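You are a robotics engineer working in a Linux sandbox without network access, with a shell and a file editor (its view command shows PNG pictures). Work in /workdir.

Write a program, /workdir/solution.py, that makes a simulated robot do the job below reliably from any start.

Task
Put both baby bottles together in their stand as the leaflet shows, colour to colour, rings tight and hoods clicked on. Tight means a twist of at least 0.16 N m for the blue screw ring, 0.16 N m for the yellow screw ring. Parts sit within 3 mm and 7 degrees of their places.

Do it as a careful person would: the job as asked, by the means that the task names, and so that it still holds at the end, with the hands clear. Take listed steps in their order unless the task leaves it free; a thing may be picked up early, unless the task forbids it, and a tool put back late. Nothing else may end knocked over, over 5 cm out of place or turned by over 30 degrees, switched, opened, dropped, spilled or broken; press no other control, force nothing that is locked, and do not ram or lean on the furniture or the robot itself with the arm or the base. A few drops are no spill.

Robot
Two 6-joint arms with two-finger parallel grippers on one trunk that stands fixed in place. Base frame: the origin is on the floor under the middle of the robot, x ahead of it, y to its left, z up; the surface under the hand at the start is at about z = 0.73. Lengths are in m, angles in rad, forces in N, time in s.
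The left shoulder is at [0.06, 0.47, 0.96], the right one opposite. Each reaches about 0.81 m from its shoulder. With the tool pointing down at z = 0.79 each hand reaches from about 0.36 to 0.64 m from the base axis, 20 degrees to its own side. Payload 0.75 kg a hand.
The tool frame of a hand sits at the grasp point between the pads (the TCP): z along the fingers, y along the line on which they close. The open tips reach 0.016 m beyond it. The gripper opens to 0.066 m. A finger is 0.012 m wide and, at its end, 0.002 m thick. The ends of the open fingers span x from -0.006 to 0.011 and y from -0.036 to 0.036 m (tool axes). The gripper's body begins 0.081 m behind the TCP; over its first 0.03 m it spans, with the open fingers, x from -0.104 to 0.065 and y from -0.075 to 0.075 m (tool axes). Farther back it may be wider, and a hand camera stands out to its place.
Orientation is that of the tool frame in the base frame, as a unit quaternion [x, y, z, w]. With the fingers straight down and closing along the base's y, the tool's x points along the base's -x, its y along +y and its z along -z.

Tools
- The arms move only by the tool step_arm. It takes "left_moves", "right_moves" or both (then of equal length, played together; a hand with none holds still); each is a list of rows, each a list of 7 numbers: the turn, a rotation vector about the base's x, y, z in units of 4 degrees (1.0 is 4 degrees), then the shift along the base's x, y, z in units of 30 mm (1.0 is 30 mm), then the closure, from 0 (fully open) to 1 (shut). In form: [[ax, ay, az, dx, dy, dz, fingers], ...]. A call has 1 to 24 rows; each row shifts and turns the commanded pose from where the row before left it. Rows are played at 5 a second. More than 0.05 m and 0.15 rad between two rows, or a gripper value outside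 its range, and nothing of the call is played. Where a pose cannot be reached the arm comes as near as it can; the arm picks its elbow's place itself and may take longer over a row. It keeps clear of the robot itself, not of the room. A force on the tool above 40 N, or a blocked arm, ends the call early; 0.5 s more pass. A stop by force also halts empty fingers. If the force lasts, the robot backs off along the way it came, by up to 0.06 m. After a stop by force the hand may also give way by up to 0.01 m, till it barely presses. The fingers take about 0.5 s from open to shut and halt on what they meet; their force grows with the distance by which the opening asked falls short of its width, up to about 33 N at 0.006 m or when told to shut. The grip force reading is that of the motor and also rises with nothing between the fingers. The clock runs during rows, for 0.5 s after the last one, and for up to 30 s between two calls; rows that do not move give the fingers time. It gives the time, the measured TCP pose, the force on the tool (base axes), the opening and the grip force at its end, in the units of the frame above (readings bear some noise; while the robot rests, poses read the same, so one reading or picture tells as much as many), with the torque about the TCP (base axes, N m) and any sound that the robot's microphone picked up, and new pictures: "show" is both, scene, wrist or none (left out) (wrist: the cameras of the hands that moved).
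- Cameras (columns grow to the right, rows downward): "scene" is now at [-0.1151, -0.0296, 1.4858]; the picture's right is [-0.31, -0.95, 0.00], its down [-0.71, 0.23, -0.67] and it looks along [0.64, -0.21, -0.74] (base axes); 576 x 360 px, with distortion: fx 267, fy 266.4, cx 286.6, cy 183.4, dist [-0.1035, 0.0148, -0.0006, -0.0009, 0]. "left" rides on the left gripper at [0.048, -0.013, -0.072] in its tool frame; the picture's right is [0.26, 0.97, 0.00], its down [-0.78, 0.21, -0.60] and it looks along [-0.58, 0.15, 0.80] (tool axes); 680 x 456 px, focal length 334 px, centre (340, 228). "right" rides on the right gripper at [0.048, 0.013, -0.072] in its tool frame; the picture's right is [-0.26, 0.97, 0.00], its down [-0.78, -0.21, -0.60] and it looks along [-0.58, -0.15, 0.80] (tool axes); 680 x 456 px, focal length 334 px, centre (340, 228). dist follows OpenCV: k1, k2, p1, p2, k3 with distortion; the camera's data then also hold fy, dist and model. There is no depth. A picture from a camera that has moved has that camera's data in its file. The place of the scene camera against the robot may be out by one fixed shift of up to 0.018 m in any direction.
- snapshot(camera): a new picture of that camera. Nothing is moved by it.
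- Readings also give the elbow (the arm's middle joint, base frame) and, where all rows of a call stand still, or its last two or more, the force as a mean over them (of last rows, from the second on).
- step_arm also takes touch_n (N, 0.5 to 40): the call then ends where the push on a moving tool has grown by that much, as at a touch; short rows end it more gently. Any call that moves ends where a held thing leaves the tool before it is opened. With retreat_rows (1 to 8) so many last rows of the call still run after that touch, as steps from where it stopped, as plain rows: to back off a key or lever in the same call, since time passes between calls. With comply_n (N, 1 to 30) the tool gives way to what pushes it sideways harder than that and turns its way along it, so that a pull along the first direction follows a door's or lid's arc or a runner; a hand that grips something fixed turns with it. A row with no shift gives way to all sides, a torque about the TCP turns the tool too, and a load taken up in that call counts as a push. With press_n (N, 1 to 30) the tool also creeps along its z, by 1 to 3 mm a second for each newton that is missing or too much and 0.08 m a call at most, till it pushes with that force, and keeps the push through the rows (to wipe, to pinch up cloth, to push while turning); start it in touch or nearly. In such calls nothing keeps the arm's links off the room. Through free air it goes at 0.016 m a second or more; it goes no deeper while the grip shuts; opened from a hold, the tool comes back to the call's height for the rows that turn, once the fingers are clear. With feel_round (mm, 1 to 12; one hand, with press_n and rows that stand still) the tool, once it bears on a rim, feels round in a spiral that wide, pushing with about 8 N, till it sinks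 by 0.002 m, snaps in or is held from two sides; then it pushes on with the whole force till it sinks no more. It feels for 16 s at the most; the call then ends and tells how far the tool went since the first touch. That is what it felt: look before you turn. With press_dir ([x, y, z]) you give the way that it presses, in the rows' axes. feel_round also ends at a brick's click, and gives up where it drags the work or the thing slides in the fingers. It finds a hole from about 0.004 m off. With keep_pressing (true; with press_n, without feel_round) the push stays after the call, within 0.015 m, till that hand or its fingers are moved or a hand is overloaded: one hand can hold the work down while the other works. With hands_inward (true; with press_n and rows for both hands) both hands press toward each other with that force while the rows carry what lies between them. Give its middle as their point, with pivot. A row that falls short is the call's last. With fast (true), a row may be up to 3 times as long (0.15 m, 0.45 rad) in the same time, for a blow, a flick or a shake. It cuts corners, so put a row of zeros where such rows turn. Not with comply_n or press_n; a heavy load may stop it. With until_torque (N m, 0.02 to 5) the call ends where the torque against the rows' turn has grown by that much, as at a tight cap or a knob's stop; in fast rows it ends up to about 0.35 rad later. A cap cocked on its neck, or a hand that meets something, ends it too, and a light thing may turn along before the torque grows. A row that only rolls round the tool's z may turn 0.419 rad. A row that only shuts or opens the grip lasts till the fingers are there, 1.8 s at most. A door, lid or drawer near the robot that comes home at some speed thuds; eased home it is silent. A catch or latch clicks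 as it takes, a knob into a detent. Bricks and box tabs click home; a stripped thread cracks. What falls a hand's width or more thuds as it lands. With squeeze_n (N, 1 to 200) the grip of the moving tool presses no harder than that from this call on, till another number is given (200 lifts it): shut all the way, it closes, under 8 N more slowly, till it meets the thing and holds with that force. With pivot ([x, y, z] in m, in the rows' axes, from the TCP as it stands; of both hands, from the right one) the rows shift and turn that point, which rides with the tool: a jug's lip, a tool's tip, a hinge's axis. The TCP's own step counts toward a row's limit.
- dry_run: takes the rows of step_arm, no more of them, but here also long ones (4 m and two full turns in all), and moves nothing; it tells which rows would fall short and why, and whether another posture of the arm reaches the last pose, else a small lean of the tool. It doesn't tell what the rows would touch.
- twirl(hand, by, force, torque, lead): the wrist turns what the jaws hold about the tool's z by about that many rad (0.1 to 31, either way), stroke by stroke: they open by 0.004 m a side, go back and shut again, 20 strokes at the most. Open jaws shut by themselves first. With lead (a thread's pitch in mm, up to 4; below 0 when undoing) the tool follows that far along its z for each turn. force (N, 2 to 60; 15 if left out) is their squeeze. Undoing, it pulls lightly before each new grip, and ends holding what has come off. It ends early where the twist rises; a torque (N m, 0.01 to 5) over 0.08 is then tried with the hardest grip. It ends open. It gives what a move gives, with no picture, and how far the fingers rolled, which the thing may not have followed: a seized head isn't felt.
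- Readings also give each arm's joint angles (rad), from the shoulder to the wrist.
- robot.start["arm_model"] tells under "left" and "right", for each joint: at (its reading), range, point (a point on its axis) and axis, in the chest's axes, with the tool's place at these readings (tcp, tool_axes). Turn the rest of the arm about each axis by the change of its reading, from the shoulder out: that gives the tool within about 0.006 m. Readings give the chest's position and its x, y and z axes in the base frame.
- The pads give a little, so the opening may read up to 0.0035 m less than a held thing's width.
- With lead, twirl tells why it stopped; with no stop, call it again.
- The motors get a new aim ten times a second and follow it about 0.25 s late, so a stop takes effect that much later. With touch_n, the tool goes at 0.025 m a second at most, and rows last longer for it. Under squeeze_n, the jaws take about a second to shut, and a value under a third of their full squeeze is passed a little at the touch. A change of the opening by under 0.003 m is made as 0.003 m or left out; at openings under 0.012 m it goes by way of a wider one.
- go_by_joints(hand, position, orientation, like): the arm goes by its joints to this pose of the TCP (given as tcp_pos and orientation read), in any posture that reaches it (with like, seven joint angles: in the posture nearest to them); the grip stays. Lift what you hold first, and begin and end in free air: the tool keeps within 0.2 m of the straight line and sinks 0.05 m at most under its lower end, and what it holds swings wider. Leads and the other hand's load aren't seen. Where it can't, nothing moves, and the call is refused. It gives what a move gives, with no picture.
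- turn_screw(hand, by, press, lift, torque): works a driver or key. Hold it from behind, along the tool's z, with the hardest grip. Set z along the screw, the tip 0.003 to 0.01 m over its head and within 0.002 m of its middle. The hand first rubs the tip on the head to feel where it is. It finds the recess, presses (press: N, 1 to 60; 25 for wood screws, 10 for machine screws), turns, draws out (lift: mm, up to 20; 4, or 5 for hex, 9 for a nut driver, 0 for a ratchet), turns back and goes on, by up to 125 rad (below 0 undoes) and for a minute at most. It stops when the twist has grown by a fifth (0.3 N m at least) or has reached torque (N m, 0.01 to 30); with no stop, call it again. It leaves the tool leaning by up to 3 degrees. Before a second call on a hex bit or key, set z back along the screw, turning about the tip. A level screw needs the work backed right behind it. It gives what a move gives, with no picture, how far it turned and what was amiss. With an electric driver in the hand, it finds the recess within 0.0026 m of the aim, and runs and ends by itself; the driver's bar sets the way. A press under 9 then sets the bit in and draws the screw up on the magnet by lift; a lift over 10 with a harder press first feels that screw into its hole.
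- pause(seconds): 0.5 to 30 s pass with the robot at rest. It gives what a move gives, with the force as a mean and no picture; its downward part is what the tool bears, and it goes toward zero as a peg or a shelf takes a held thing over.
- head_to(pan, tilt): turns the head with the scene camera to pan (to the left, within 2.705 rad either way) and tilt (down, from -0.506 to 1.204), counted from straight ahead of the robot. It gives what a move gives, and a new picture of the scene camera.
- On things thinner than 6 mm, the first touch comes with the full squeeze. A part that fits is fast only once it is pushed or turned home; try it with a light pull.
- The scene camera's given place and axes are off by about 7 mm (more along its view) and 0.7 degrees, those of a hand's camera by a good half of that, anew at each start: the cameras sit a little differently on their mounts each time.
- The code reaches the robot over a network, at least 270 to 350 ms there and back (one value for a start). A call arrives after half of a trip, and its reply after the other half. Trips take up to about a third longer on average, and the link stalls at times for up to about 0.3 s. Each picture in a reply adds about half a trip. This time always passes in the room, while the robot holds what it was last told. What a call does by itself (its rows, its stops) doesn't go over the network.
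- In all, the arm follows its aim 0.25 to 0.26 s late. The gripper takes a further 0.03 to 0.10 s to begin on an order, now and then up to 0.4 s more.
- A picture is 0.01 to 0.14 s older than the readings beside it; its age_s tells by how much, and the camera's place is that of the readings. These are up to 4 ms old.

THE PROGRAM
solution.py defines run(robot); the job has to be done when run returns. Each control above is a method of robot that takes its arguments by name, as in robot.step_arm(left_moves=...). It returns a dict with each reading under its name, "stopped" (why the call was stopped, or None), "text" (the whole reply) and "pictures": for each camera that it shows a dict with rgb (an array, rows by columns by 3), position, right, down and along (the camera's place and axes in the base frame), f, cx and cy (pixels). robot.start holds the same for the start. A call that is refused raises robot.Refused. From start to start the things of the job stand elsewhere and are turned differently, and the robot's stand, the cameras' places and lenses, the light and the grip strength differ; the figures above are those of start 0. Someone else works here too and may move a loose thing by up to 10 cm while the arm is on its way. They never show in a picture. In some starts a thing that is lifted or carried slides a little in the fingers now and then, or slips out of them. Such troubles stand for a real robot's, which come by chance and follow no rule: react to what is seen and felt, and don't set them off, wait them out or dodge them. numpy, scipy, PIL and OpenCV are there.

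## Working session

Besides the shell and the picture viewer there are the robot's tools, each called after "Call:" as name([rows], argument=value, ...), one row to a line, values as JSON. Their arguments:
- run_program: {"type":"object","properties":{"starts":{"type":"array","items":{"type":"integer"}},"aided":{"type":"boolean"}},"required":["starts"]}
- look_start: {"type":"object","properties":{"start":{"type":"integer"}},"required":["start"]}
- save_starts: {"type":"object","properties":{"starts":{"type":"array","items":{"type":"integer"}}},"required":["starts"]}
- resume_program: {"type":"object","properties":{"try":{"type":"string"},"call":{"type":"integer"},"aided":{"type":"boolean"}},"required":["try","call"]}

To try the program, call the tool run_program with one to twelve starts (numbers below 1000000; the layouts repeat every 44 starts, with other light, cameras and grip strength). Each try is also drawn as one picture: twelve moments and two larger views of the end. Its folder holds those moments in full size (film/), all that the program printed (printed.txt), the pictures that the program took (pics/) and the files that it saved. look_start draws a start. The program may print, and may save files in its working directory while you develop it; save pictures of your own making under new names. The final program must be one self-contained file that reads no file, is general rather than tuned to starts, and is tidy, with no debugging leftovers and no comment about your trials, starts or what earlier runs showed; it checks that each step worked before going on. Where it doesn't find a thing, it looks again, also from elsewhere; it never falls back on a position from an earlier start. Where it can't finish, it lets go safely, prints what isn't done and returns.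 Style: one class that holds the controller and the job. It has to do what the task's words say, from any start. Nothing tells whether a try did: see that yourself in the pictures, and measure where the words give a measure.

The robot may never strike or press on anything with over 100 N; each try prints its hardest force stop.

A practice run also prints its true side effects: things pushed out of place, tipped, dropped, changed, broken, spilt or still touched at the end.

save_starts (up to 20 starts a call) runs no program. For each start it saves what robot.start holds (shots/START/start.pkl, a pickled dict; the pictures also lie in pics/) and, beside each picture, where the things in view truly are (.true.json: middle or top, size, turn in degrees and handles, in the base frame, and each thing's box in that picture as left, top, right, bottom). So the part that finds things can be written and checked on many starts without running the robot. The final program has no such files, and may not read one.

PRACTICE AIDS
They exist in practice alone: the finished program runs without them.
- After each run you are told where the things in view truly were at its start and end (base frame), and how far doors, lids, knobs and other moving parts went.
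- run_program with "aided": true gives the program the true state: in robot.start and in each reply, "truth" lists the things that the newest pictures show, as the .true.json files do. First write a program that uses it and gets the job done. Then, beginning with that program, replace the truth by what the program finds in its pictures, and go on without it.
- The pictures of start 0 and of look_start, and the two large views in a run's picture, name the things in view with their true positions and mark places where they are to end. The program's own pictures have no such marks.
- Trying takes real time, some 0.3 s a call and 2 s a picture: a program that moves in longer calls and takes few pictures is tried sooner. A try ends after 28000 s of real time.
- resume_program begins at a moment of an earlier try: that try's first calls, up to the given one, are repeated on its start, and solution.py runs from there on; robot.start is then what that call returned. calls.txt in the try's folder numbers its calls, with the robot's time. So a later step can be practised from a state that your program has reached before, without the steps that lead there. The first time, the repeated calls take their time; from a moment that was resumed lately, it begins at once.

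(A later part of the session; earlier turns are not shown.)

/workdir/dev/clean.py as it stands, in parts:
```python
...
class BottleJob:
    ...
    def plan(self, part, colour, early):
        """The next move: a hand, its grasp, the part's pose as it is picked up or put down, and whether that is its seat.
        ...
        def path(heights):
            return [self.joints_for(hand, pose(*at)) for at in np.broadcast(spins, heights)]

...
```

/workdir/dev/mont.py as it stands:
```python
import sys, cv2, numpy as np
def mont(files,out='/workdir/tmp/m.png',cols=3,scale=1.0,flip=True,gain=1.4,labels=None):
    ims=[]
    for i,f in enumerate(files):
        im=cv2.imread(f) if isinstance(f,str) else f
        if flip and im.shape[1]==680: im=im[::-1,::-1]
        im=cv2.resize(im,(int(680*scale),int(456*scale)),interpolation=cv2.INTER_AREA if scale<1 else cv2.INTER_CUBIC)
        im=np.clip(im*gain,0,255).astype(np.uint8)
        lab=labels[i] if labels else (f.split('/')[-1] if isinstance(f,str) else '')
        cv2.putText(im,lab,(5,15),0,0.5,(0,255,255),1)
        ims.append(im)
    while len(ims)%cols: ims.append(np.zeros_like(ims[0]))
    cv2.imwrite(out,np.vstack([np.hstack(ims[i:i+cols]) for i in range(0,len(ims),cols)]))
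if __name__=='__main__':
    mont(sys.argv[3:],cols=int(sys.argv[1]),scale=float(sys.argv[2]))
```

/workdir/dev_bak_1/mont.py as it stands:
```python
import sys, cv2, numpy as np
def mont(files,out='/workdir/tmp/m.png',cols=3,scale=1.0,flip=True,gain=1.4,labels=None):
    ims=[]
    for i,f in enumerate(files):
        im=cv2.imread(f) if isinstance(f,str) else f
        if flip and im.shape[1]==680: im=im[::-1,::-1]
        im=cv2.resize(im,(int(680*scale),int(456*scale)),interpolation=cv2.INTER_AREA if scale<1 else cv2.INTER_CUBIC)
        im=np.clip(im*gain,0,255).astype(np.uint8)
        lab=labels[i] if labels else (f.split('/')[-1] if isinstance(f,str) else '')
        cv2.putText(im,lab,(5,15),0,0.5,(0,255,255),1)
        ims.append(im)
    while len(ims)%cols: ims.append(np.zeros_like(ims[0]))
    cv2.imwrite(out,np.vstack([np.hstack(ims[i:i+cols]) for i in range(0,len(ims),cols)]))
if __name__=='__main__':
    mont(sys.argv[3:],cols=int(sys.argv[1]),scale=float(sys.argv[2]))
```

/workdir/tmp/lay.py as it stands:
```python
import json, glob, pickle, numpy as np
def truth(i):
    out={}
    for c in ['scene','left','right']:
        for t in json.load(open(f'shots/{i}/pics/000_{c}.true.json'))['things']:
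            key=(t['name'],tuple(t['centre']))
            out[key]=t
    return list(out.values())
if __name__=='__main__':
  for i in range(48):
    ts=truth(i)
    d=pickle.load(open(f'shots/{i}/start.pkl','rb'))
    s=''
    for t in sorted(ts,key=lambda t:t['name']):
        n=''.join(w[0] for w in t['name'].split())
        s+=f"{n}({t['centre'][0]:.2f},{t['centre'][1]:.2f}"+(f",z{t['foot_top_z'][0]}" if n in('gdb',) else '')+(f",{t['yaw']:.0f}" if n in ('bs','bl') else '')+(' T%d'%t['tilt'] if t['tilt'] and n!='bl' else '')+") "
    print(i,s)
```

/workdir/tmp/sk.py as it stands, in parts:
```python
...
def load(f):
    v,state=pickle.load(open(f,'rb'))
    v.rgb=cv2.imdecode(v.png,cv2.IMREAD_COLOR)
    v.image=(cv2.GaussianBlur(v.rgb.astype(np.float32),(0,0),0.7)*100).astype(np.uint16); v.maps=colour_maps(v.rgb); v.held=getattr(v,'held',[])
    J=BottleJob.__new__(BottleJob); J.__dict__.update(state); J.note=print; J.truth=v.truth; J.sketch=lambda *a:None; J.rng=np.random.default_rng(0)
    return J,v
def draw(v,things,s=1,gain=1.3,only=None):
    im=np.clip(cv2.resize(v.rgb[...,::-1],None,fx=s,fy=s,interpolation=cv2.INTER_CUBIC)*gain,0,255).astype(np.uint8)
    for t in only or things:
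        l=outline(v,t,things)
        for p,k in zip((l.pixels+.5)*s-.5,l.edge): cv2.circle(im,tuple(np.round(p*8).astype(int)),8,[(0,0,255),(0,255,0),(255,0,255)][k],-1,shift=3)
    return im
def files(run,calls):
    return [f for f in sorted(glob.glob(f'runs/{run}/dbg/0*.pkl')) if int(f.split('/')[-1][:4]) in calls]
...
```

```bash
cd /workdir; F='guess\|confirm \|lower \|settle\|turn [0-9]\|held \|gripped\|   stand '; grep -v "$F" runs/035_start5/notes.txt | cut -c1-170
```

```text
== look at the table  call 0 t=0.0 cpu 0
calibrate green board 0.97 white stand 0.95 blue bottle 0.95 yellow bottle 0.92 tan teat 0.89 tan teat 0.88 blue ring 0.85 yellow ring 0.85 blue hood 0.98 yellow hood 0.9
calibrate green board 0.97 white stand 0.95 blue bottle 0.94 yellow bottle 0.92 tan teat 0.90 tan teat 0.93 blue ring 0.85 yellow ring 0.85 blue hood 0.98 yellow hood 0.9
== put the bottle for the blue socket in place  call 44 t=126.9 cpu 17
   plan blue bottle->blue left lean 0.40 cost 0.26+0.17 from [0.551 0.051 0.74 ] to [0.452 0.038 0.747] tilt 0.00 early False
      near blue bottle 0.94 moved [-0.1 -0.   0.2]
      lowered miss [1.3 0.8 1.3] F [-0.8, -0.5, 2.3] w 0.0661
   plan blue bottle->blue left lean 0.41 cost 0.00+0.18 from [0.544 0.054 0.742] to [0.452 0.038 0.747] tilt 0.00 early False
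      lined up 0.036 [ 0.7 -0.6  1.2] tilt 0.008 TRUE d [1. 0.] z 0.783 tilt 1 mine z 0.7843
      lowered miss [-0.3  0.8 -1.2] F [-1.2, 2.8, 6.9] w 0.0526
      lined up 0 [-0.3 -0.7  1.2] tilt 0.009 TRUE d [ 0. -1.] z 0.748 tilt 0 mine z 0.7484
   on seat 0.93 [ 0.6 -1.4  0.5] tilt 0.001 TRUE d [ 0. -1.] z 0.748 tilt 0 mine z 0.7486
== put the bottle for the yellow socket in place  call 84 t=230.3 cpu 20
   plan yellow bottle->yellow right lean 0.20 cost 0.06+0.05 from [ 0.337 -0.094  0.74 ] to [ 0.451 -0.072  0.748] tilt 0.00 early False
      near yellow bottle 0.97 moved [ 0.2 -0.3  0.4]
      lowered miss [-1.   0.7 -0.1] F [0.9, 0.8, 2.4] w 0.0661
   plan yellow bottle->yellow right lean 0.20 cost 0.00+0.05 from [ 0.334 -0.102  0.751] to [ 0.451 -0.072  0.748] tilt 0.00 early False
      lined up 0.036 [-0.4 -0.1 -0.5] tilt 0.012 TRUE d [ 0. -0.] z 0.782 tilt 1 mine z 0.7827
      lowered miss [-1.1 -0.9 -1.1] F [-0.2, 0.4, 7.1] w 0.0532
      lined up 0 [0.8 0.8 1.2] tilt 0.002 TRUE d [1. 1.] z 0.748 tilt 0 mine z 0.7484
   on seat 0.87 [1.6 1.4 0.6] tilt 0.002 TRUE d [1. 1.] z 0.748 tilt 0 mine z 0.7486
== put the teat for the blue socket in place  call 119 t=310.1 cpu 23
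   plan tan teat->blue left lean 0.40 cost 0.25+0.17 from [0.354 0.037 0.74 ] to [0.452 0.037 0.854] tilt 0.00 early False
      near tan teat 0.92 moved [-0.4 -0.2  0.7]
      lowered miss [ 1.7 -1.3  1. ] F [-1.2, 1.4, 3.3] w 0.0658
   plan tan teat->blue left lean 0.43 cost 0.00+0.19 from [0.35  0.04  0.753] to [0.452 0.037 0.854] tilt 0.00 early False
      lined up 0.011 [-0.8  0.9 -0.8] tilt 0.015 TRUE d [0. 0.] z 0.863 tilt 1 mine z 0.8644
      lowered miss [0.1 0.9 0.1] F [1.1, 1.5, 5.0] w 0.0263
      lined up 0 [-0.6 -0.5 -0.2] tilt 0.054 TRUE d [ 0. -1.] z 0.854 tilt 0 mine z 0.8540
   on seat 1.00 [ 0.4 -1.2  1. ] tilt 0.005 TRUE d [ 0. -1.] z 0.854 tilt 0 mine z 0.8548
== put the teat for the yellow socket in place  call 150 t=387.9 cpu 25
   plan tan teat->yellow right lean 0.20 cost 0.26+0.05 from [ 0.36  -0.304  0.737] to [ 0.453 -0.072  0.854] tilt 0.00 early False
      near tan teat 1.00 moved [ 0.4 -0.2  0.4]
      lowered miss [-0.3  0.4  0.1] F [0.1, 0.4, 2.4] w 0.0661
   plan tan teat->yellow right lean 0.21 cost 0.00+0.05 from [ 0.355 -0.306  0.755] to [ 0.453 -0.072  0.854] tilt 0.00 early False
      lined up 0.011 [-0.8 -0.2  0.3] tilt 0.011 TRUE d [-1.  0.] z 0.865 tilt 1 mine z 0.8658
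      lowered miss [-0.9 -1.   0.6] F [-0.3, 1.4, 5.1] w 0.0266
      lined up 0 [ 0.9  0.9 -0.8] tilt 0.030 TRUE d [1. 1.] z 0.854 tilt 0 mine z 0.8537
   on seat 0.98 [-0.1  0.3  1.6] tilt 0.002 TRUE d [1. 0.] z 0.854 tilt 0 mine z 0.8549
== put the ring for the blue socket in place  call 190 t=490.8 cpu 27
   plan blue ring->blue right lean 0.40 cost 0.40+0.34 from [ 0.403 -0.211  0.74 ] to [0.452 0.036 0.855] tilt 0.00 early False
      near blue ring 0.97 moved [-0.1 -0.8  0.4]
      lowered miss [1.3 1.4 0.4] F [-2.2, -0.8, 2.8] w 0.0658
   plan blue ring->blue right lean 0.38 cost 0.00+0.34 from [ 0.402 -0.212  0.755] to [0.452 0.036 0.855] tilt 0.00 early False
      lined up 0.013 [-0.4 -0.3 -0.1] tilt 0.010 TRUE d [0. 3.] z 0.866 tilt 2 mine z 0.8676
      lowered miss [-2.9 -2.3 -5.5] F [2.8, 4.5, 11.2] w 0.0532
      lined up 0 [2.3 1.8 5.8] tilt 0.104 TRUE d [1. 3.] z 0.856 tilt 7 mine z 0.8605
      lowered miss [ 0.2 -1.2 -0.3] F [-4.5, -9.7, 6.5] w 0.0532
  !! the blue ring didn't go into its seat t=575.9 calls=224
   plan blue ring->blue left lean 0.20 cost 0.09+0.10 from [0.345 0.127 0.74 ] to [0.452 0.039 0.855] tilt 0.00 early False
      near blue ring 0.95 moved [-1.2  0.8  0.9]
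      lowered miss [ 1.  -0.8  0.6] F [0.6, 0.8, 2.2] w 0.0661
   plan blue ring->blue left lean 0.18 cost 0.00+0.10 from [0.341 0.13  0.755] to [0.452 0.039 0.855] tilt 0.00 early False
      lined up 0.013 [-0.6  0.5  2.2] tilt 0.011 TRUE d [0. 0.] z 0.869 tilt 2 mine z 0.8705
      lowered miss [-0.6  1.8 -0.1] F [-2.2, 2.0, 7.4] w 0.0538
      lined up 0 [ 0.4 -1.6  0.3] tilt 0.014 TRUE d [ 1. -1.] z 0.854 tilt 2 mine z 0.8557
   on seat 0.93 [-0.8  0.3  0.3] tilt 0.011 TRUE d [0. 0.] z 0.855 tilt 0 mine z 0.8560
== tighten the blue ring  call 254 t=651.2 cpu 31
   stroke left lean 0.10 spins 0.25 -1.91
   ring 0.88 height 107.0 -> 107.0 TRUE z 0.855 rel 232 bottle -130.0 [0.45, 0.04, 0.804] stand yaw -90.0
   height 107.0 off [-0.7 -1.   1.7] TRUE z 0.855 rel 232 bottle -130.0 [0.45, 0.04, 0.804] stand yaw -90.0
   height 106.0 off [-0.7 -1.   1.1] TRUE z 0.854 rel 112 bottle -131.0 [0.449, 0.04, 0.804] stand yaw -90.0
   height 105.0 off [-0.7 -1.3  1.2] TRUE z 0.853 rel 350 bottle -132.0 [0.449, 0.04, 0.804] stand yaw -90.0
   height 103.9 off [-1.1 -1.1  1.4] TRUE z 0.852 rel 227 bottle -133.0 [0.449, 0.04, 0.804] stand yaw -90.0
   height 102.9 off [-1.3 -0.6  1.4] TRUE z 0.851 rel 105 bottle -133.0 [0.449, 0.04, 0.804] stand yaw -90.0
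   height 101.9 off [-0.2 -1.3  1. ] TRUE z 0.85 rel 341 bottle -134.0 [0.45, 0.04, 0.804] stand yaw -90.0
   height 100.8 off [-1.6 -0.1  1.2] TRUE z 0.849 rel 220 bottle -137.0 [0.448, 0.041, 0.804] stand yaw -90.0
   height 100.5 off [-2.3  1.   1.8] TRUE z 0.849 rel 102 bottle -143.0 [0.448, 0.042, 0.804] stand yaw -89.0
   ring 0.94 height 100.5 -> 101.3 TRUE z 0.849 rel 84 bottle -161.0 [0.447, 0.041, 0.804] stand yaw -89.0
== put the ring for the yellow socket in place  call 354 t=889.9 cpu 34
   plan yellow ring->yellow left lean 0.00 cost 0.00+0.62 from [0.332 0.213 0.74 ] to [0.307 0.044 0.74 ] tilt 0.00 early False
      near yellow ring 0.94 moved [-1.   0.   1.2]
      lowered miss [ 1.3 -0.3  0.7] F [-0.4, 0.6, 1.8] w 0.0661
   plan yellow ring->yellow left lean 0.01 cost 0.00+0.69 from [0.328 0.215 0.757] to [0.307 0.044 0.74 ] tilt 0.00 early False
      lowered miss [-0.1 -0.1 -0.6] F [-1.3, 5.2, 10.9] w 0.0529
   plan yellow ring->yellow right lean 0.20 cost 0.06+0.05 from [0.307 0.044 0.74 ] to [ 0.451 -0.07   0.856] tilt 0.00 early False
      near yellow ring 0.97 moved [ 1.  -0.4  0.9]
      lowered miss [-0.2  0.8  0.8] F [-0.9, -2.3, 2.1] w 0.0661
   plan yellow ring->yellow right lean 0.18 cost 0.00+0.04 from [0.306 0.039 0.748] to [ 0.451 -0.07   0.856] tilt 0.00 early False
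      lined up 0.013 [-0.1  0.   0.1] tilt 0.006 TRUE d [0. 1.] z 0.867 tilt 1 mine z 0.8684
      lowered miss [-2.1 -1.5 -0.8] F [2.0, 1.8, 7.2] w 0.0535
      lined up 0 [1.9 1.3 0.9] tilt 0.035 TRUE d [2. 2.] z 0.854 tilt 3 mine z 0.8562
   on seat 0.88 [-0.6 -0.2  0.4] tilt 0.026 TRUE d [0. 0.] z 0.855 tilt 0 mine z 0.8558
== tighten the yellow ring  call 408 t=1025.0 cpu 41
   stroke right lean 0.00 spins 2.55 -0.96
   ring 0.86 height 107.0 -> 107.3 TRUE z 0.855 rel 342 bottle -123.0 [0.449, -0.069, 0.804] stand yaw -90.0
   height 107.3 off [ 0.7 -0.2  0.8] TRUE z 0.855 rel 342 bottle -123.0 [0.449, -0.069, 0.804] stand yaw -90.0
   height 105.7 off [ 0.3 -1.6  0.9] TRUE z 0.853 rel 143 bottle -126.0 [0.448, -0.07, 0.804] stand yaw -90.0
   height 104.0 off [ 0.8 -1.9  0.8] TRUE z 0.852 rel 303 bottle -132.0 [0.449, -0.07, 0.804] stand yaw -90.0
   height 102.3 off [ 1.9 -1.2  0.1] TRUE z 0.85 rel 103 bottle -133.0 [0.449, -0.07, 0.804] stand yaw -90.0
   height 100.6 off [ 1.4 -2.3  0. ] TRUE z 0.849 rel 264 bottle -138.0 [0.449, -0.07, 0.804] stand yaw -90.0
   ring 0.79 height 100.5 -> 102.0 TRUE z 0.849 rel 192 bottle 178.0 [0.448, -0.07, 0.804] stand yaw -90.0
== put the hood for the blue socket in place  call 487 t=1221.3 cpu 44
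   plan blue hood->blue left lean 0.20 cost 0.06+0.12 from [0.483 0.161 0.74 ] to [0.449 0.038 0.864] tilt 0.00 early False
      near blue hood 1.00 moved [-0.3 -0.2  0.1]
      lowered miss [1.1 0.3 1. ] F [-0.6, 0.5, 2.9] w 0.0658
   plan blue hood->blue left lean 0.20 cost 0.00+0.11 from [0.48  0.162 0.75 ] to [0.449 0.038 0.864] tilt 0.00 early False
      lined up 0.012 [-0.6 -0.2  0.5] tilt 0.004 TRUE d [-1.  0.] z 0.875 tilt 1 mine z 0.8756
      lowered miss [-0.2  1.2  0.1] F [-2.8, 2.6, 5.6] w 0.0529
      lined up 0 [ 0.2 -1.5  0.5] tilt 0.004 TRUE d [ 0. -1.] z 0.863 tilt 0 mine z 0.8635
   on seat 0.97 [ 0.1 -0.3  2. ] tilt 0.019 TRUE d [0. 0.] z 0.864 tilt 0 mine z 0.8639
== click the blue hood on  call 520 t=1301.3 cpu 46
      lowered miss [-1.   0.5 -2.9] F [1.1, -0.4, 4.6] w 0.0
      press 6.0 F [0.9, -1.5, 11.2] p [0.6 0.1 1.7]
   ! t=1328.2 call 531 None ['heard: snap']
      press 12.0 F [1.1, -1.0, 17.2] p [-0.2  1.2  0.7]
== put the hood for the yellow socket in place  call 535 t=1334.9 cpu 47
   plan yellow hood->yellow right lean 0.20 cost 0.06+0.05 from [ 0.499 -0.286  0.74 ] to [ 0.449 -0.071  0.862] tilt 0.00 early False
      near yellow hood 0.88 moved [ 0.3 -0.3  0.3]
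      lowered miss [-0.4  1.1 -0.2] F [-1.1, 0.3, 1.8] w 0.0661
   plan yellow hood->yellow right lean 0.20 cost 0.00+0.05 from [ 0.494 -0.288  0.751] to [ 0.449 -0.071  0.862] tilt 0.00 early False
      lined up 0.012 [-0.3 -0.1  0.2] tilt 0.007 TRUE d [-1.  0.] z 0.875 tilt 1 mine z 0.8754
      lowered miss [-1.6 -1.5 -0.6] F [2.9, 4.1, 8.2] w 0.0521
      lined up 0 [1.  1.2 1. ] tilt 0.012 TRUE d [0. 1.] z 0.863 tilt 0 mine z 0.8642
   on seat 1.00 [-0.6 -0.8  1.7] tilt 0.029 TRUE d [0. 0.] z 0.864 tilt 0 mine z 0.8644
== click the yellow hood on  call 573 t=1426.0 cpu 49
      lowered miss [-0.4 -0.3 -1.3] F [1.0, 1.4, 3.9] w 0.0
      press 6.0 F [2.7, 2.0, 10.7] p [-0.1 -0.9  0.5]
      press 12.0 F [-0.9, -0.8, 17.1] p [-1.1 -1.6 -0.7]
      press 18.0 F [-0.4, 0.8, 22.8] p [-0.9 -2.1 -0.9]
   ! t=1456.6 call 586 None ['heard: snap']
      press 24.0 F [0.4, 2.6, 32.1] p [-0.9 -2.1 -0.7]
```

View /workdir/runs/035_start13/film.png

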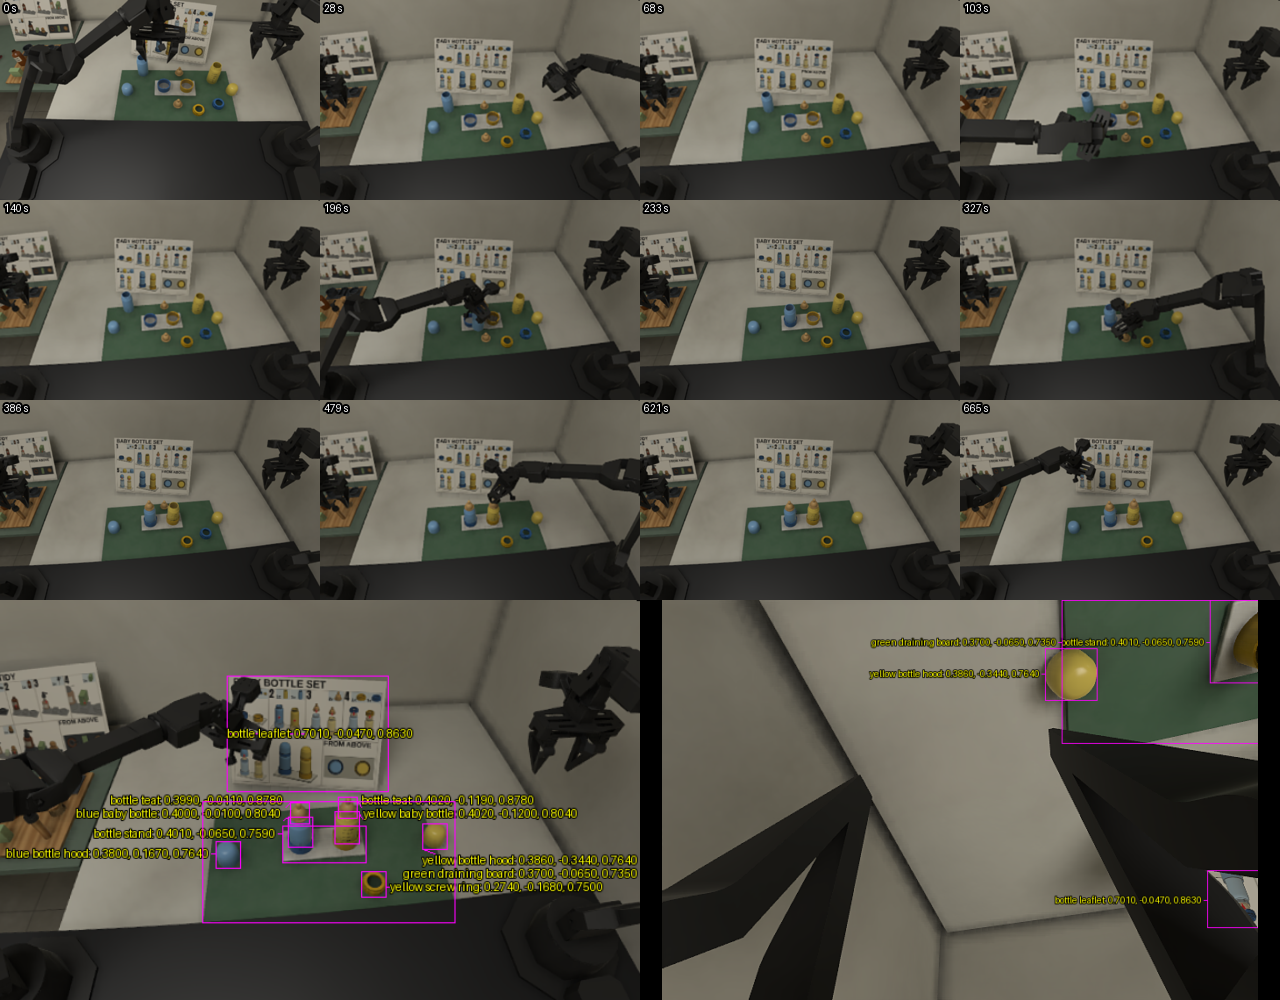

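```bash
cd /workdir; sed -n '/ring for the blue/,$p' runs/035_start13/notes.txt | cut -c1-170 | sed -n 8,100p; sed -n 215,240p runs/035_start13/calls.txt; cat tmp/plan.py
```

```text
      near blue ring 0.93 moved [ 0.  -0.5  0.7]
      settle 0 miss [-3.  -1.2  0.7] 0.015
      settle 1 miss [ 0.7  0.4 -0.7] 0.006
      lower 24 miss [1.9 1.9 1.2] F [-0.9, -0.1, 2.6] w 0.0659
      lower 13 miss [2.  2.1 1.8] F [-1.7, -0.1, 2.7] w 0.0659
      lower 2 miss [1.4 1.9 1.1] F [-3.1, -1.6, 3.3] w 0.0659
      lowered miss [-0.   0.4  0.3] F [-2.9, -1.2, 3.2] w 0.0659
      gripped 0.0533 32.5
      held 0.95 w 0.0533 foot [ 1.4  0.  19.5] -> [ 1.2  0.2 20.7] axis [-0.199  0.    -0.98 ] -> [-0.177  0.001 -0.984]
   plan blue ring->blue right lean 0.18 cost 0.00+0.08 from [ 0.299 -0.266  0.759] to [ 0.396 -0.009  0.855] tilt 0.00 early False
      held 0.92 w 0.0533 foot [ 1.2  0.2 20.7] -> [ 1.2  0.1 21. ] axis [-0.177  0.001 -0.984] -> [-0.172  0.003 -0.985]
      held 0.94 w 0.0533 foot [ 1.2  0.1 21. ] -> [ 1.3  0.  20.9] axis [-0.172  0.003 -0.985] -> [-0.172  0.005 -0.985]
      stand 0.82 True moved [-1.   0.4  0.3] yaw -0.7
      settle 0 miss [ 0.6 -0.9  1. ] 0.008
      settle 0 miss [ 0.2 -1.  -1.2] 0.006
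      settle 1 miss [0.6 0.2 0.7] 0.006
      settle 2 miss [-0.3  0.8 -0.1] 0.002
      settle 3 miss [0.8 0.4 0.1] 0.005
      settle 4 miss [0.4 0.5 0.7] 0.004
      held 0.93 w 0.0533 foot [ 1.3  0.  20.9] -> [ 1.7  0.1 20.4] axis [-0.172  0.005 -0.985] -> [-0.184  0.006 -0.983]
      lined up 0.013 [-0.6 -1.  -0.4] tilt 0.016 TRUE d [ 0. -1.] z 0.866 tilt 2 mine z 0.8680
      settle 0 miss [-0.1 -0.3 -0.6] 0.004
      held 0.94 w 0.0533 foot [ 1.7  0.1 20.4] -> [ 1.7  0.1 20.4] axis [-0.184  0.006 -0.983] -> [-0.185  0.007 -0.983]
      lined up 0.013 [0.2 0.2 0.3] tilt 0.002 TRUE d [1. 0.] z 0.868 tilt 1 mine z 0.8688
      lower 2 miss [-0.3 -1.8 -5.1] F [1.1, 2.4, 8.8] w 0.0533
      lowered miss [-0.6 -2.7 -6.3] F [-0.3, 1.6, 14.1] w 0.0533
      held 0.94 w 0.0533 foot [ 1.7  0.1 20.4] -> [ 2.2  0.2 20.1] axis [-0.185  0.007 -0.983] -> [-0.24   0.008 -0.971]
      lined up 0 [0.4 2.9 6.4] tilt 0.035 TRUE d [1. 2.] z 0.86 tilt 3 mine z 0.8619
      settle 0 miss [0.8 1.7 4.5] 0.010
      settle 1 miss [-1.  -0.5 -2. ] 0.007
      lower 13 miss [-1.2 -0.4 -0. ] F [-0.2, 1.0, 1.3] w 0.0529
  !! the right arm stopped short: out of reach t=580.9 calls=227
      confirm yellow ring (146, 176)
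      confirm blue hood (88, 92)
      confirm yellow hood (76, 92)
      confirm white stand (155, 213)
      held 0.89 w 0.0529 foot [ 2.2  0.2 20.1] -> [ 3.3  0.1 24.6] axis [-0.24   0.008 -0.971] -> [-0.341  0.005 -0.94 ]
   plan blue ring->blue right lean 0.35 cost 0.00+0.14 from [ 0.3   -0.465  1.033] to [ 0.396 -0.009  0.855] tilt 0.00 early False
      held 0.93 w 0.0529 foot [ 3.3  0.1 24.6] -> [ 4.   0.1 28.1] axis [-0.341  0.005 -0.94 ] -> [-0.391  0.005 -0.921]
      held 0.93 w 0.0529 foot [ 4.   0.1 28.1] -> [ 4.6  0.2 29.7] axis [-0.391  0.005 -0.921] -> [-0.413  0.004 -0.911]
      stand 0.95 True moved [-0.6 -1.1  0.4] yaw 0.5
   ! t=610.5 call 237 stopped in row 5 (right hand): the held thing left the tool; the commanded pose is now the measured one ['heard: thud']
  !! the right arm stopped short: stopped in row 5 (right hand): the held thing left the tool; the commanded pose is now the measured one t=610.5 calls=237
      confirm yellow ring (148, 176)
      confirm blue hood (91, 92)
      confirm yellow hood (82, 92)
      confirm white stand (144, 213)
      guess blue ring 0.65 [0.677 0.024 0.755] 1.58
      guess blue ring 0.60 [0.676 0.003 0.756] 1.54
      guess blue ring 0.74 [0.701 0.024 0.754] 1.61
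  !! no grip brings the blue ring to its place t=636.5 calls=248
      confirm blue ring (52, 116)
      confirm yellow ring (146, 176)
      confirm blue hood (87, 92)
      confirm yellow hood (80, 92)
      confirm white stand (144, 213)
      guess blue ring 0.66 [0.678 0.024 0.755] 1.59
      guess blue ring 0.59 [0.676 0.003 0.756] 1.54
      guess blue ring 0.72 [0.701 0.024 0.754] 1.62
  !! no grip brings the blue ring to its place t=664.3 calls=256
215 551.4 s step_arm
216 552.5 s step_arm
217 556.4 s step_arm
218 557.5 s step_arm
219 559.4 s step_arm
220 560.9 s step_arm
221 562.0 s step_arm
222 564.9 s step_arm
223 570.4 s step_arm
224 573.9 s step_arm
225 577.7 s step_arm
226 579.4 s step_arm
227 580.9 s step_arm
228 586.7 s step_arm
229 591.3 s step_arm
230 592.7 s head_to
231 594.1 s step_arm
232 600.3 s step_arm
233 601.9 s step_arm
234 603.0 s step_arm
235 606.8 s step_arm
236 607.9 s step_arm
237 610.5 s step_arm
238 611.6 s step_arm
239 613.1 s step_arm
240 618.8 s step_arm
import sys; sys.path.insert(0,'dev'); sys.path.insert(0,'tmp')
from job import *
from lay import truth
robot=SimpleNamespace(start=pickle.load(open('shots/0/start.pkl','rb')))
def world(i):
    J=BottleJob(robot); J.note=lambda t:None
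    ts=truth(i); used=[]
    def find(kind,colour):
        for x in ts:
            if x['name'].endswith(TRUE_NAME[kind]) and (kind in('teat','stand','board') or x['name'].startswith(colour)) and not any(u['name']==x['name'] and np.linalg.norm(np.subtract(u['centre'],x['centre']))<.01 for u in used):
                used.append(x); return x
    for t in [J.board,J.stand]+J.loose:
        x=find(t.kind,t.colour)
        if x is None: continue
        t.p=np.r_[x['centre'][:2],x['foot_top_z'][0]]
        if t.kind in('stand','board'): t.R=about_z(np.radians(x['yaw']+90))
        elif x['tilt']>5:
            t.R=about_z(-np.pi/2 if x['tilt']<40 else 0)@about_y(np.radians(x['tilt'])); t.p=np.array(x['centre'])-t.R[:,2]*t.shape.height/2
        J.things.append(t)
    J.loose=[t for t in J.loose if J.knows(t)]
    return J
if __name__=='__main__':
  for i in eval(sys.argv[1]):
    J=world(i); s=f'{i}: '; t0=time.process_time()
    for kind,colour in ORDER:
        if not any(p.kind==kind and p.colour in(colour,'tan') for p in J.loose) or (kind=='teat' and sum(p.kind=='teat' for p in J.loose)<2):
            t=make_thing(kind,'tan' if kind=='teat' else colour,[.3,-.55-.001*len(s),.73]); J.loose.append(t); J.things.append(t); s+='? '
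    for kind,colour in ORDER:
            try:
                for leg in range(8):
                    part,bottle,early=J.next_part(kind,colour); part.shifted|=early
                    s+=('*' if early else '')+part.kind[0]+':'
                    hand,grasp,(part.p,part.R),_=J.plan(part,bottle,early)
                    J.arms[hand].load,J.arms[hand].grasp=part,grasp
                    _,_,frame,seated=J.plan(part,bottle,early); J.arms[hand].load=None
                    s+=f"{hand[0].upper()}{np.pi-tilt_of(grasp[1]):.1f}"+('' if seated else '> ')
                    part.p,part.R=frame
                    if seated: break
            except RuntimeError as e: s+='FAIL'; part=J.part_for(kind,colour)
            s+=' '; J.loose=[p for p in J.loose if p is not part]
            if kind=='bottle':
                part.p,part.R=J.seat(part,colour),np.eye(3); J.stacks[colour]=part; J.forget(part); J.things.append(part)
            else: J.forget(part); J.stacks[colour].pieces.append((part.shape,part.colour,PARTS[kind].seat*UP))
    print(s,f'{time.process_time()-t0:.0f}s',flush=True)
```

```bash
cd /workdir; ls runs/035_start5/dbg | sed -n '/^02[01]/p' | tr '\n' ' '; ls runs/035_start13/dbg | sed -n '/^02[0-3]/p' | tr '\n' ' '; sed -n '/ring for the blue/,/!!/p' runs/035_start5/notes.txt | grep -v confirm | cut -c1-170; python3 - <<'E'
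import sys; sys.path.insert(0,'tmp')
from sk import *
fs=[f for f in files('035_start5',range(205,220)) if 'held' in f][-4:]+[f for f in files('035_start13',range(212,222)) if 'held' in f][-2:]
ims=[]
for f in fs:
    J,v=load(f); v.held=[]; ims.append(draw(v,J.things))
mont(ims,cols=2,scale=1,gain=1.0,labels=[f[5:] for f in fs])
E
```

```text
0204_held.pkl 0205_stand.pkl 0212_held.pkl 0215_held.pkl 0203_held.pkl 0206_held.pkl 0206_stand.pkl 0208_held.pkl 0208_stand.pkl 0216_held.pkl 0218_held.pkl 0221_held.pkl 0231_held.pkl 0234_held.pkl 0234_stand.pkl 0236_held.pkl 0236_stand.pkl == put the ring for the blue socket in place  call 190 t=490.8 cpu 27
   plan blue ring->blue right lean 0.40 cost 0.40+0.34 from [ 0.403 -0.211  0.74 ] to [0.452 0.036 0.855] tilt 0.00 early False
      near blue ring 0.97 moved [-0.1 -0.8  0.4]
      settle 0 miss [-2.5 -1.5 -0.9] 0.009
      settle 1 miss [0.  0.1 0.5] 0.009
      lower 24 miss [-0.1 -0.3 -0.2] F [0.3, 0.4, 2.6] w 0.0658
      lower 13 miss [0.  1.1 0.8] F [0.5, 1.2, 3.3] w 0.0658
      lower 2 miss [1.2 1.4 1.7] F [-1.2, 0.1, 2.7] w 0.0658
      lowered miss [1.3 1.4 0.4] F [-2.2, -0.8, 2.8] w 0.0658
      gripped 0.0532 32.8
      held 0.95 w 0.0532 foot [ 3.1  0.  19.7] -> [ 2.  -0.2 20.8] axis [-0.389  0.    -0.921] -> [-0.372  0.001 -0.928]
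   plan blue ring->blue right lean 0.38 cost 0.00+0.34 from [ 0.402 -0.212  0.755] to [0.452 0.036 0.855] tilt 0.00 early False
      stand 0.98 True moved [0.4 1.9 0.1] yaw 0.0
      settle 0 miss [2.6 0.2 1.5] 0.008
      settle 0 miss [ 2.7 -0.5 -0.2] 0.004
      settle 1 miss [0.4 1.4 1.8] 0.010
      settle 2 miss [ 0.3  0.1 -0.1] 0.009
      held 0.93 w 0.0532 foot [ 2.  -0.2 20.8] -> [ 2.2 -0.2 20.7] axis [-0.372  0.001 -0.928] -> [-0.375  0.001 -0.927]
      lined up 0.013 [-0.4 -0.3 -0.1] tilt 0.010 TRUE d [0. 3.] z 0.866 tilt 2 mine z 0.8676
      lower 2 miss [-2.6 -2.  -5.1] F [3.4, 5.5, 8.8] w 0.0532
      lowered miss [-2.9 -2.3 -5.5] F [2.8, 4.5, 11.2] w 0.0532
      held 0.93 w 0.0532 foot [ 2.2 -0.2 20.7] -> [ 3.4 -0.1 20. ] axis [-0.375  0.001 -0.927] -> [-0.491  0.005 -0.871]
      lined up 0 [2.3 1.8 5.8] tilt 0.104 TRUE d [1. 3.] z 0.856 tilt 7 mine z 0.8605
      settle 0 miss [1.7 0.9 2.7] 0.008
      lower 13 miss [ 1.5  0.6 -0.4] F [-1.1, 0.0, 2.1] w 0.0532
      lower 2 miss [1.4 2.  1.3] F [-4.9, -9.0, 3.8] w 0.0532
      lowered miss [ 0.2 -1.2 -0.3] F [-4.5, -9.7, 6.5] w 0.0532
  !! the blue ring didn't go into its seat t=575.9 calls=224
```

View /workdir/tmp/m.png

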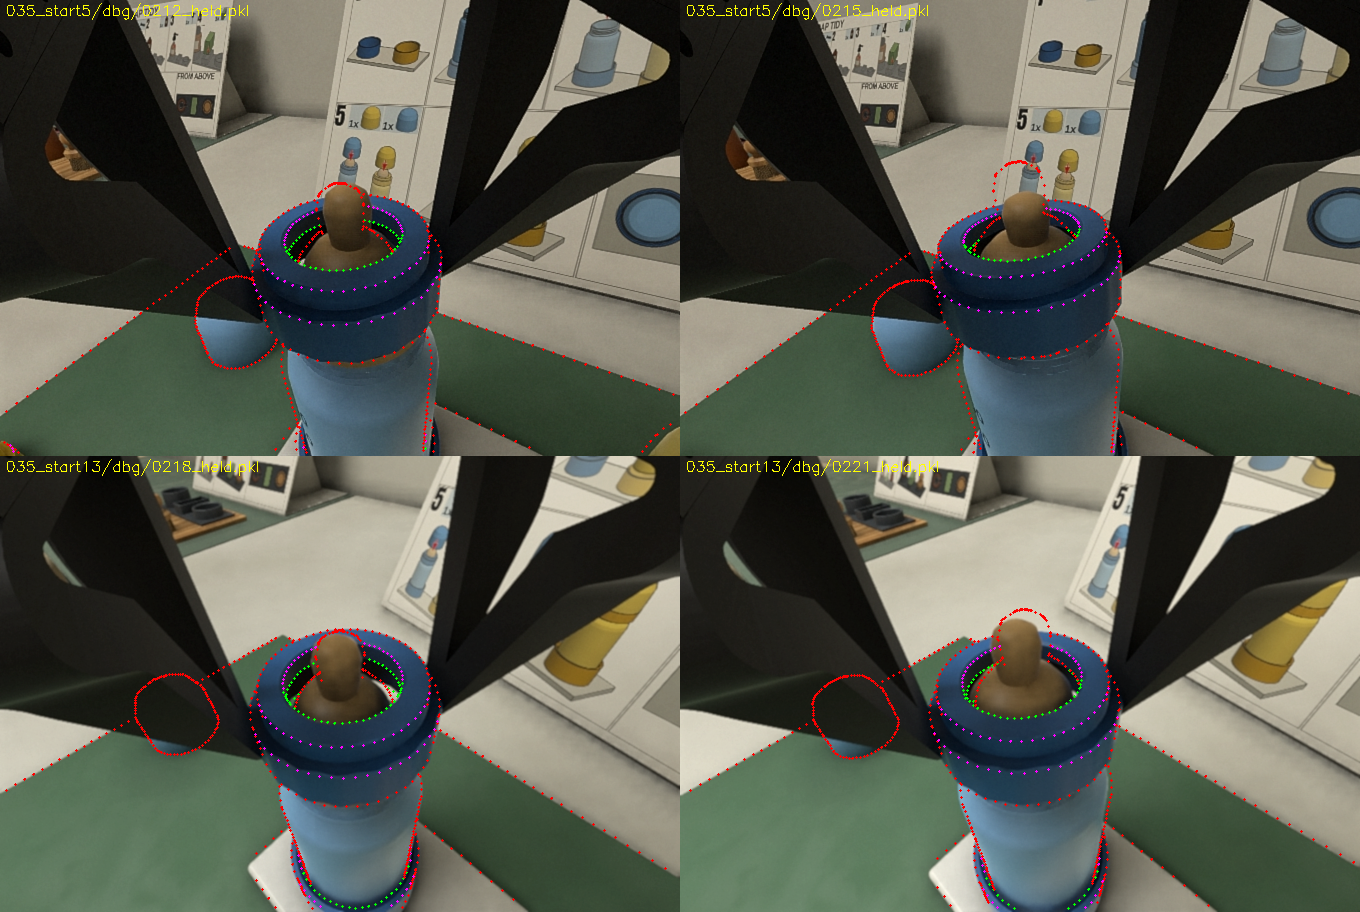

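```bash
cd /workdir; python3 - <<'E'
import glob,re
for f in sorted(glob.glob('runs/03[345]_*/notes.txt')):
    L=open(f).read().splitlines(); step=''; plan=''
    for i,l in enumerate(L):
        if l.startswith('   plan'): plan=' '.join(l.split()[1:6])
        if 'lined up' in l and 'bottle' not in plan and i+1<len(L) and L[i+1].strip().startswith('lower 2'):
            nxt=[x for x in L[i+1:i+12] if 'on seat' in x]
            print(f[5:16],plan.ljust(38),l[15:].split('mine')[0].ljust(70),L[i+1].split('miss')[1].split('w')[0])
E
```

```text
033_start0/ tan teat->blue right lean 0.20         0.011 [-0.4 -0.5 -0.7] tilt 0.004 TRUE d [-1.  0.] z 0.864 tilt 2       [ 0.2  0.3 -0.1] F [-1.2, 1.0, 1.7] 
033_start0/ tan teat->yellow right lean 0.20       0.011 [ 0.1  0.1 -0.1] tilt 0.031 TRUE d [0. 0.] z 0.862 tilt 1         [ 1.4  1.2 -3.2] F [-2.2, -1.2, 5.8] 
033_start0/ blue hood->blue right lean 0.00        0.012 [-0.6  0.2  1.1] tilt 0.008 TRUE d [-8. -4.] z 0.878 tilt 1       [-0.4  0.6 -1.4] F [1.4, 1.3, 4.9] 
033_start0/ blue hood->blue right lean 0.00        0.012 [ 0.3 -1.8 -0.2] tilt 0.024 TRUE d [-8. -6.] z 0.871 tilt 12      [ 0.4  0.7 -0.6] F [0.7, 1.3, 4.3] 
033_start1/ tan teat->blue left lean 0.20          0.011 [-0.5  0.4 -0.5] tilt 0.020 TRUE d [0. 0.] z 0.863 tilt 1         [ 1.1  0.  -1.9] F [-3.3, 4.6, 4.2] 
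033_start1/ tan teat->yellow right lean 0.20       0.011 [0.1 0.3 0.2] tilt 0.002 TRUE d [0. 0.] z 0.864 tilt 1            [-0.2  0.2 -1.3] F [1.3, 2.1, 2.2] 
033_start1/ blue hood->blue left lean 0.20         0.012 [-0.3  0.2 -0.4] tilt 0.012 TRUE d [0. 0.] z 0.874 tilt 2         [-0.9  1.2 -1.7] F [1.6, -1.0, 2.5] 
033_start1/ blue hood->blue left lean 0.20         0.012 [ 0.6 -0.2 -0.5] tilt 0.045 TRUE d [-1.  1.] z 0.873 tilt 5       [ 0.5  1.3 -2.6] F [-2.4, 1.8, 4.8] 
033_start1/ blue hood->blue left lean 0.20         0.012 [ 0.4 -0.3 -1. ] tilt 0.012 TRUE d [-5.  3.] z 0.869 tilt 15      [-0.6  2.2 -2.1] F [3.6, -2.5, 5.1] 
033_start1/ yellow hood->yellow right lean 0.20    0.012 [-0.9 -1.6  0.2] tilt 0.164 TRUE d [2. 1.] z 0.87 tilt 10         [-1.4 -0.2  2.4] F [5.7, 5.0, 5.0] 
033_start1/ yellow hood->yellow right lean 0.20    0.012 [ 0.5  0.1 -1.1] tilt 0.175 TRUE d [-1. -1.] z 0.875 tilt 2       [ 0.2  1.8 -2.5] F [-5.1, -3.6, 4.8] 
033_start13 tan teat->blue right lean 0.20         0.011 [-0.6  0.1 -0.1] tilt 0.006 TRUE d [0. 1.] z 0.864 tilt 2         [ 0.3 -0.3  0.5] F [-0.2, 0.8, 2.5] 
033_start13 tan teat->yellow right lean 0.00       0.011 [ 0.6 -0.4 -0.5] tilt 0.014 TRUE d [1. 0.] z 0.864 tilt 2         [-1.  -0.2 -0.3] F [-0.3, 0.3, 2.1] 
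033_start2/ tan teat->blue left lean 0.20          0.011 [ 0.   0.2 -0.5] tilt 0.003 TRUE d [0. 0.] z 0.864 tilt 1         [-0.6  0.3 -0.8] F [1.5, -1.4, 1.9] 
033_start2/ tan teat->yellow right lean 0.20       0.011 [-0.4 -0.6  0.3] tilt 0.006 TRUE d [0. 0.] z 0.865 tilt 2         [ 0.   0.6 -0.7] F [-0.4, 0.5, 2.4] 
033_start2/ blue hood->blue left lean 0.20         0.012 [-0.5  0.1 -0.3] tilt 0.002 TRUE d [-2.  1.] z 0.874 tilt 4       [ 0.2  0.4 -0.9] F [1.2, -1.3, 2.2] 
033_start2/ yellow hood->yellow right lean 0.00    0.012 [ 0.3 -0.3 -0.6] tilt 0.031 TRUE d [-8. -5.] z 0.876 tilt 3       [-0.1  0.5 -1.3] F [-1.4, -2.3, 3.6] 
033_start2/ yellow hood->yellow right lean 0.00    0.012 [0.  0.6 1.1] tilt 0.013 TRUE d [-9. -6.] z 0.877 tilt 4          [-0.2  0.1 -0.6] F [-2.5, -2.0, 3.5] 
033_start2/ yellow hood->yellow right lean 0.00    0.012 [-0.2 -0.5 -0.4] tilt 0.008 TRUE d [-1. -1.] z 0.874 tilt 4       [ 0.2  0.2 -0. ] F [-1.0, -0.7, 1.5] 
035_start0/ tan teat->blue right lean 0.25         0.011 [ 0.1 -0.6  0.3] tilt 0.002 TRUE d [1. 0.] z 0.865 tilt 1         [-0.2  0.6 -1. ] F [1.4, 0.7, 2.5] 
035_start13 tan teat->blue right lean 0.23         0.011 [-0.3 -0.1  1.4] tilt 0.005 TRUE d [ 0. -1.] z 0.866 tilt 2       [-0.4 -0.5  0.8] F [-1.4, -0.9, 1.5] 
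035_start13 tan teat->yellow right lean 0.43       0.011 [-0.4  0.1  0.4] tilt 0.027 TRUE d [1. 0.] z 0.865 tilt 0         [-0.7 -1.3 -0.4] F [-0.2, 1.0, 2.5] 
035_start13 blue ring->blue right lean 0.18        0.013 [0.2 0.2 0.3] tilt 0.002 TRUE d [1. 0.] z 0.868 tilt 1            [-0.3 -1.8 -5.1] F [1.1, 2.4, 8.8] 
035_start5/ tan teat->blue left lean 0.43          0.011 [-0.8  0.9 -0.8] tilt 0.015 TRUE d [0. 0.] z 0.863 tilt 1         [ 0.5 -0.2 -1.1] F [1.7, -1.4, 2.9] 
035_start5/ tan teat->yellow right lean 0.21       0.011 [-0.8 -0.2  0.3] tilt 0.011 TRUE d [-1.  0.] z 0.865 tilt 1       [-0.2 -0.3 -1.9] F [1.3, 0.3, 3.2] 
035_start5/ blue ring->blue right lean 0.38        0.013 [-0.4 -0.3 -0.1] tilt 0.010 TRUE d [0. 3.] z 0.866 tilt 2         [-2.6 -2.  -5.1] F [3.4, 5.5, 8.8] 
035_start5/ blue ring->blue left lean 0.18         0.013 [-0.6  0.5  2.2] tilt 0.011 TRUE d [0. 0.] z 0.869 tilt 2         [-1.9  2.  -4.3] F [2.7, -3.5, 8.1] 
035_start5/ yellow ring->yellow right lean 0.18    0.013 [-0.1  0.   0.1] tilt 0.006 TRUE d [0. 1.] z 0.867 tilt 1         [-0.7 -1.4 -2. ] F [1.3, 1.5, 1.7] 
035_start5/ blue hood->blue left lean 0.20         0.012 [-0.6 -0.2  0.5] tilt 0.004 TRUE d [-1.  0.] z 0.875 tilt 1       [ 0.5  0.4 -0.2] F [2.1, 0.2, 3.5] 
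035_start5/ yellow hood->yellow right lean 0.20    0.012 [-0.3 -0.1  0.2] tilt 0.007 TRUE d [-1.  0.] z 0.875 tilt 1       [-0.3 -0.4 -0.1] F [1.1, 1.7, 1.7] 
```

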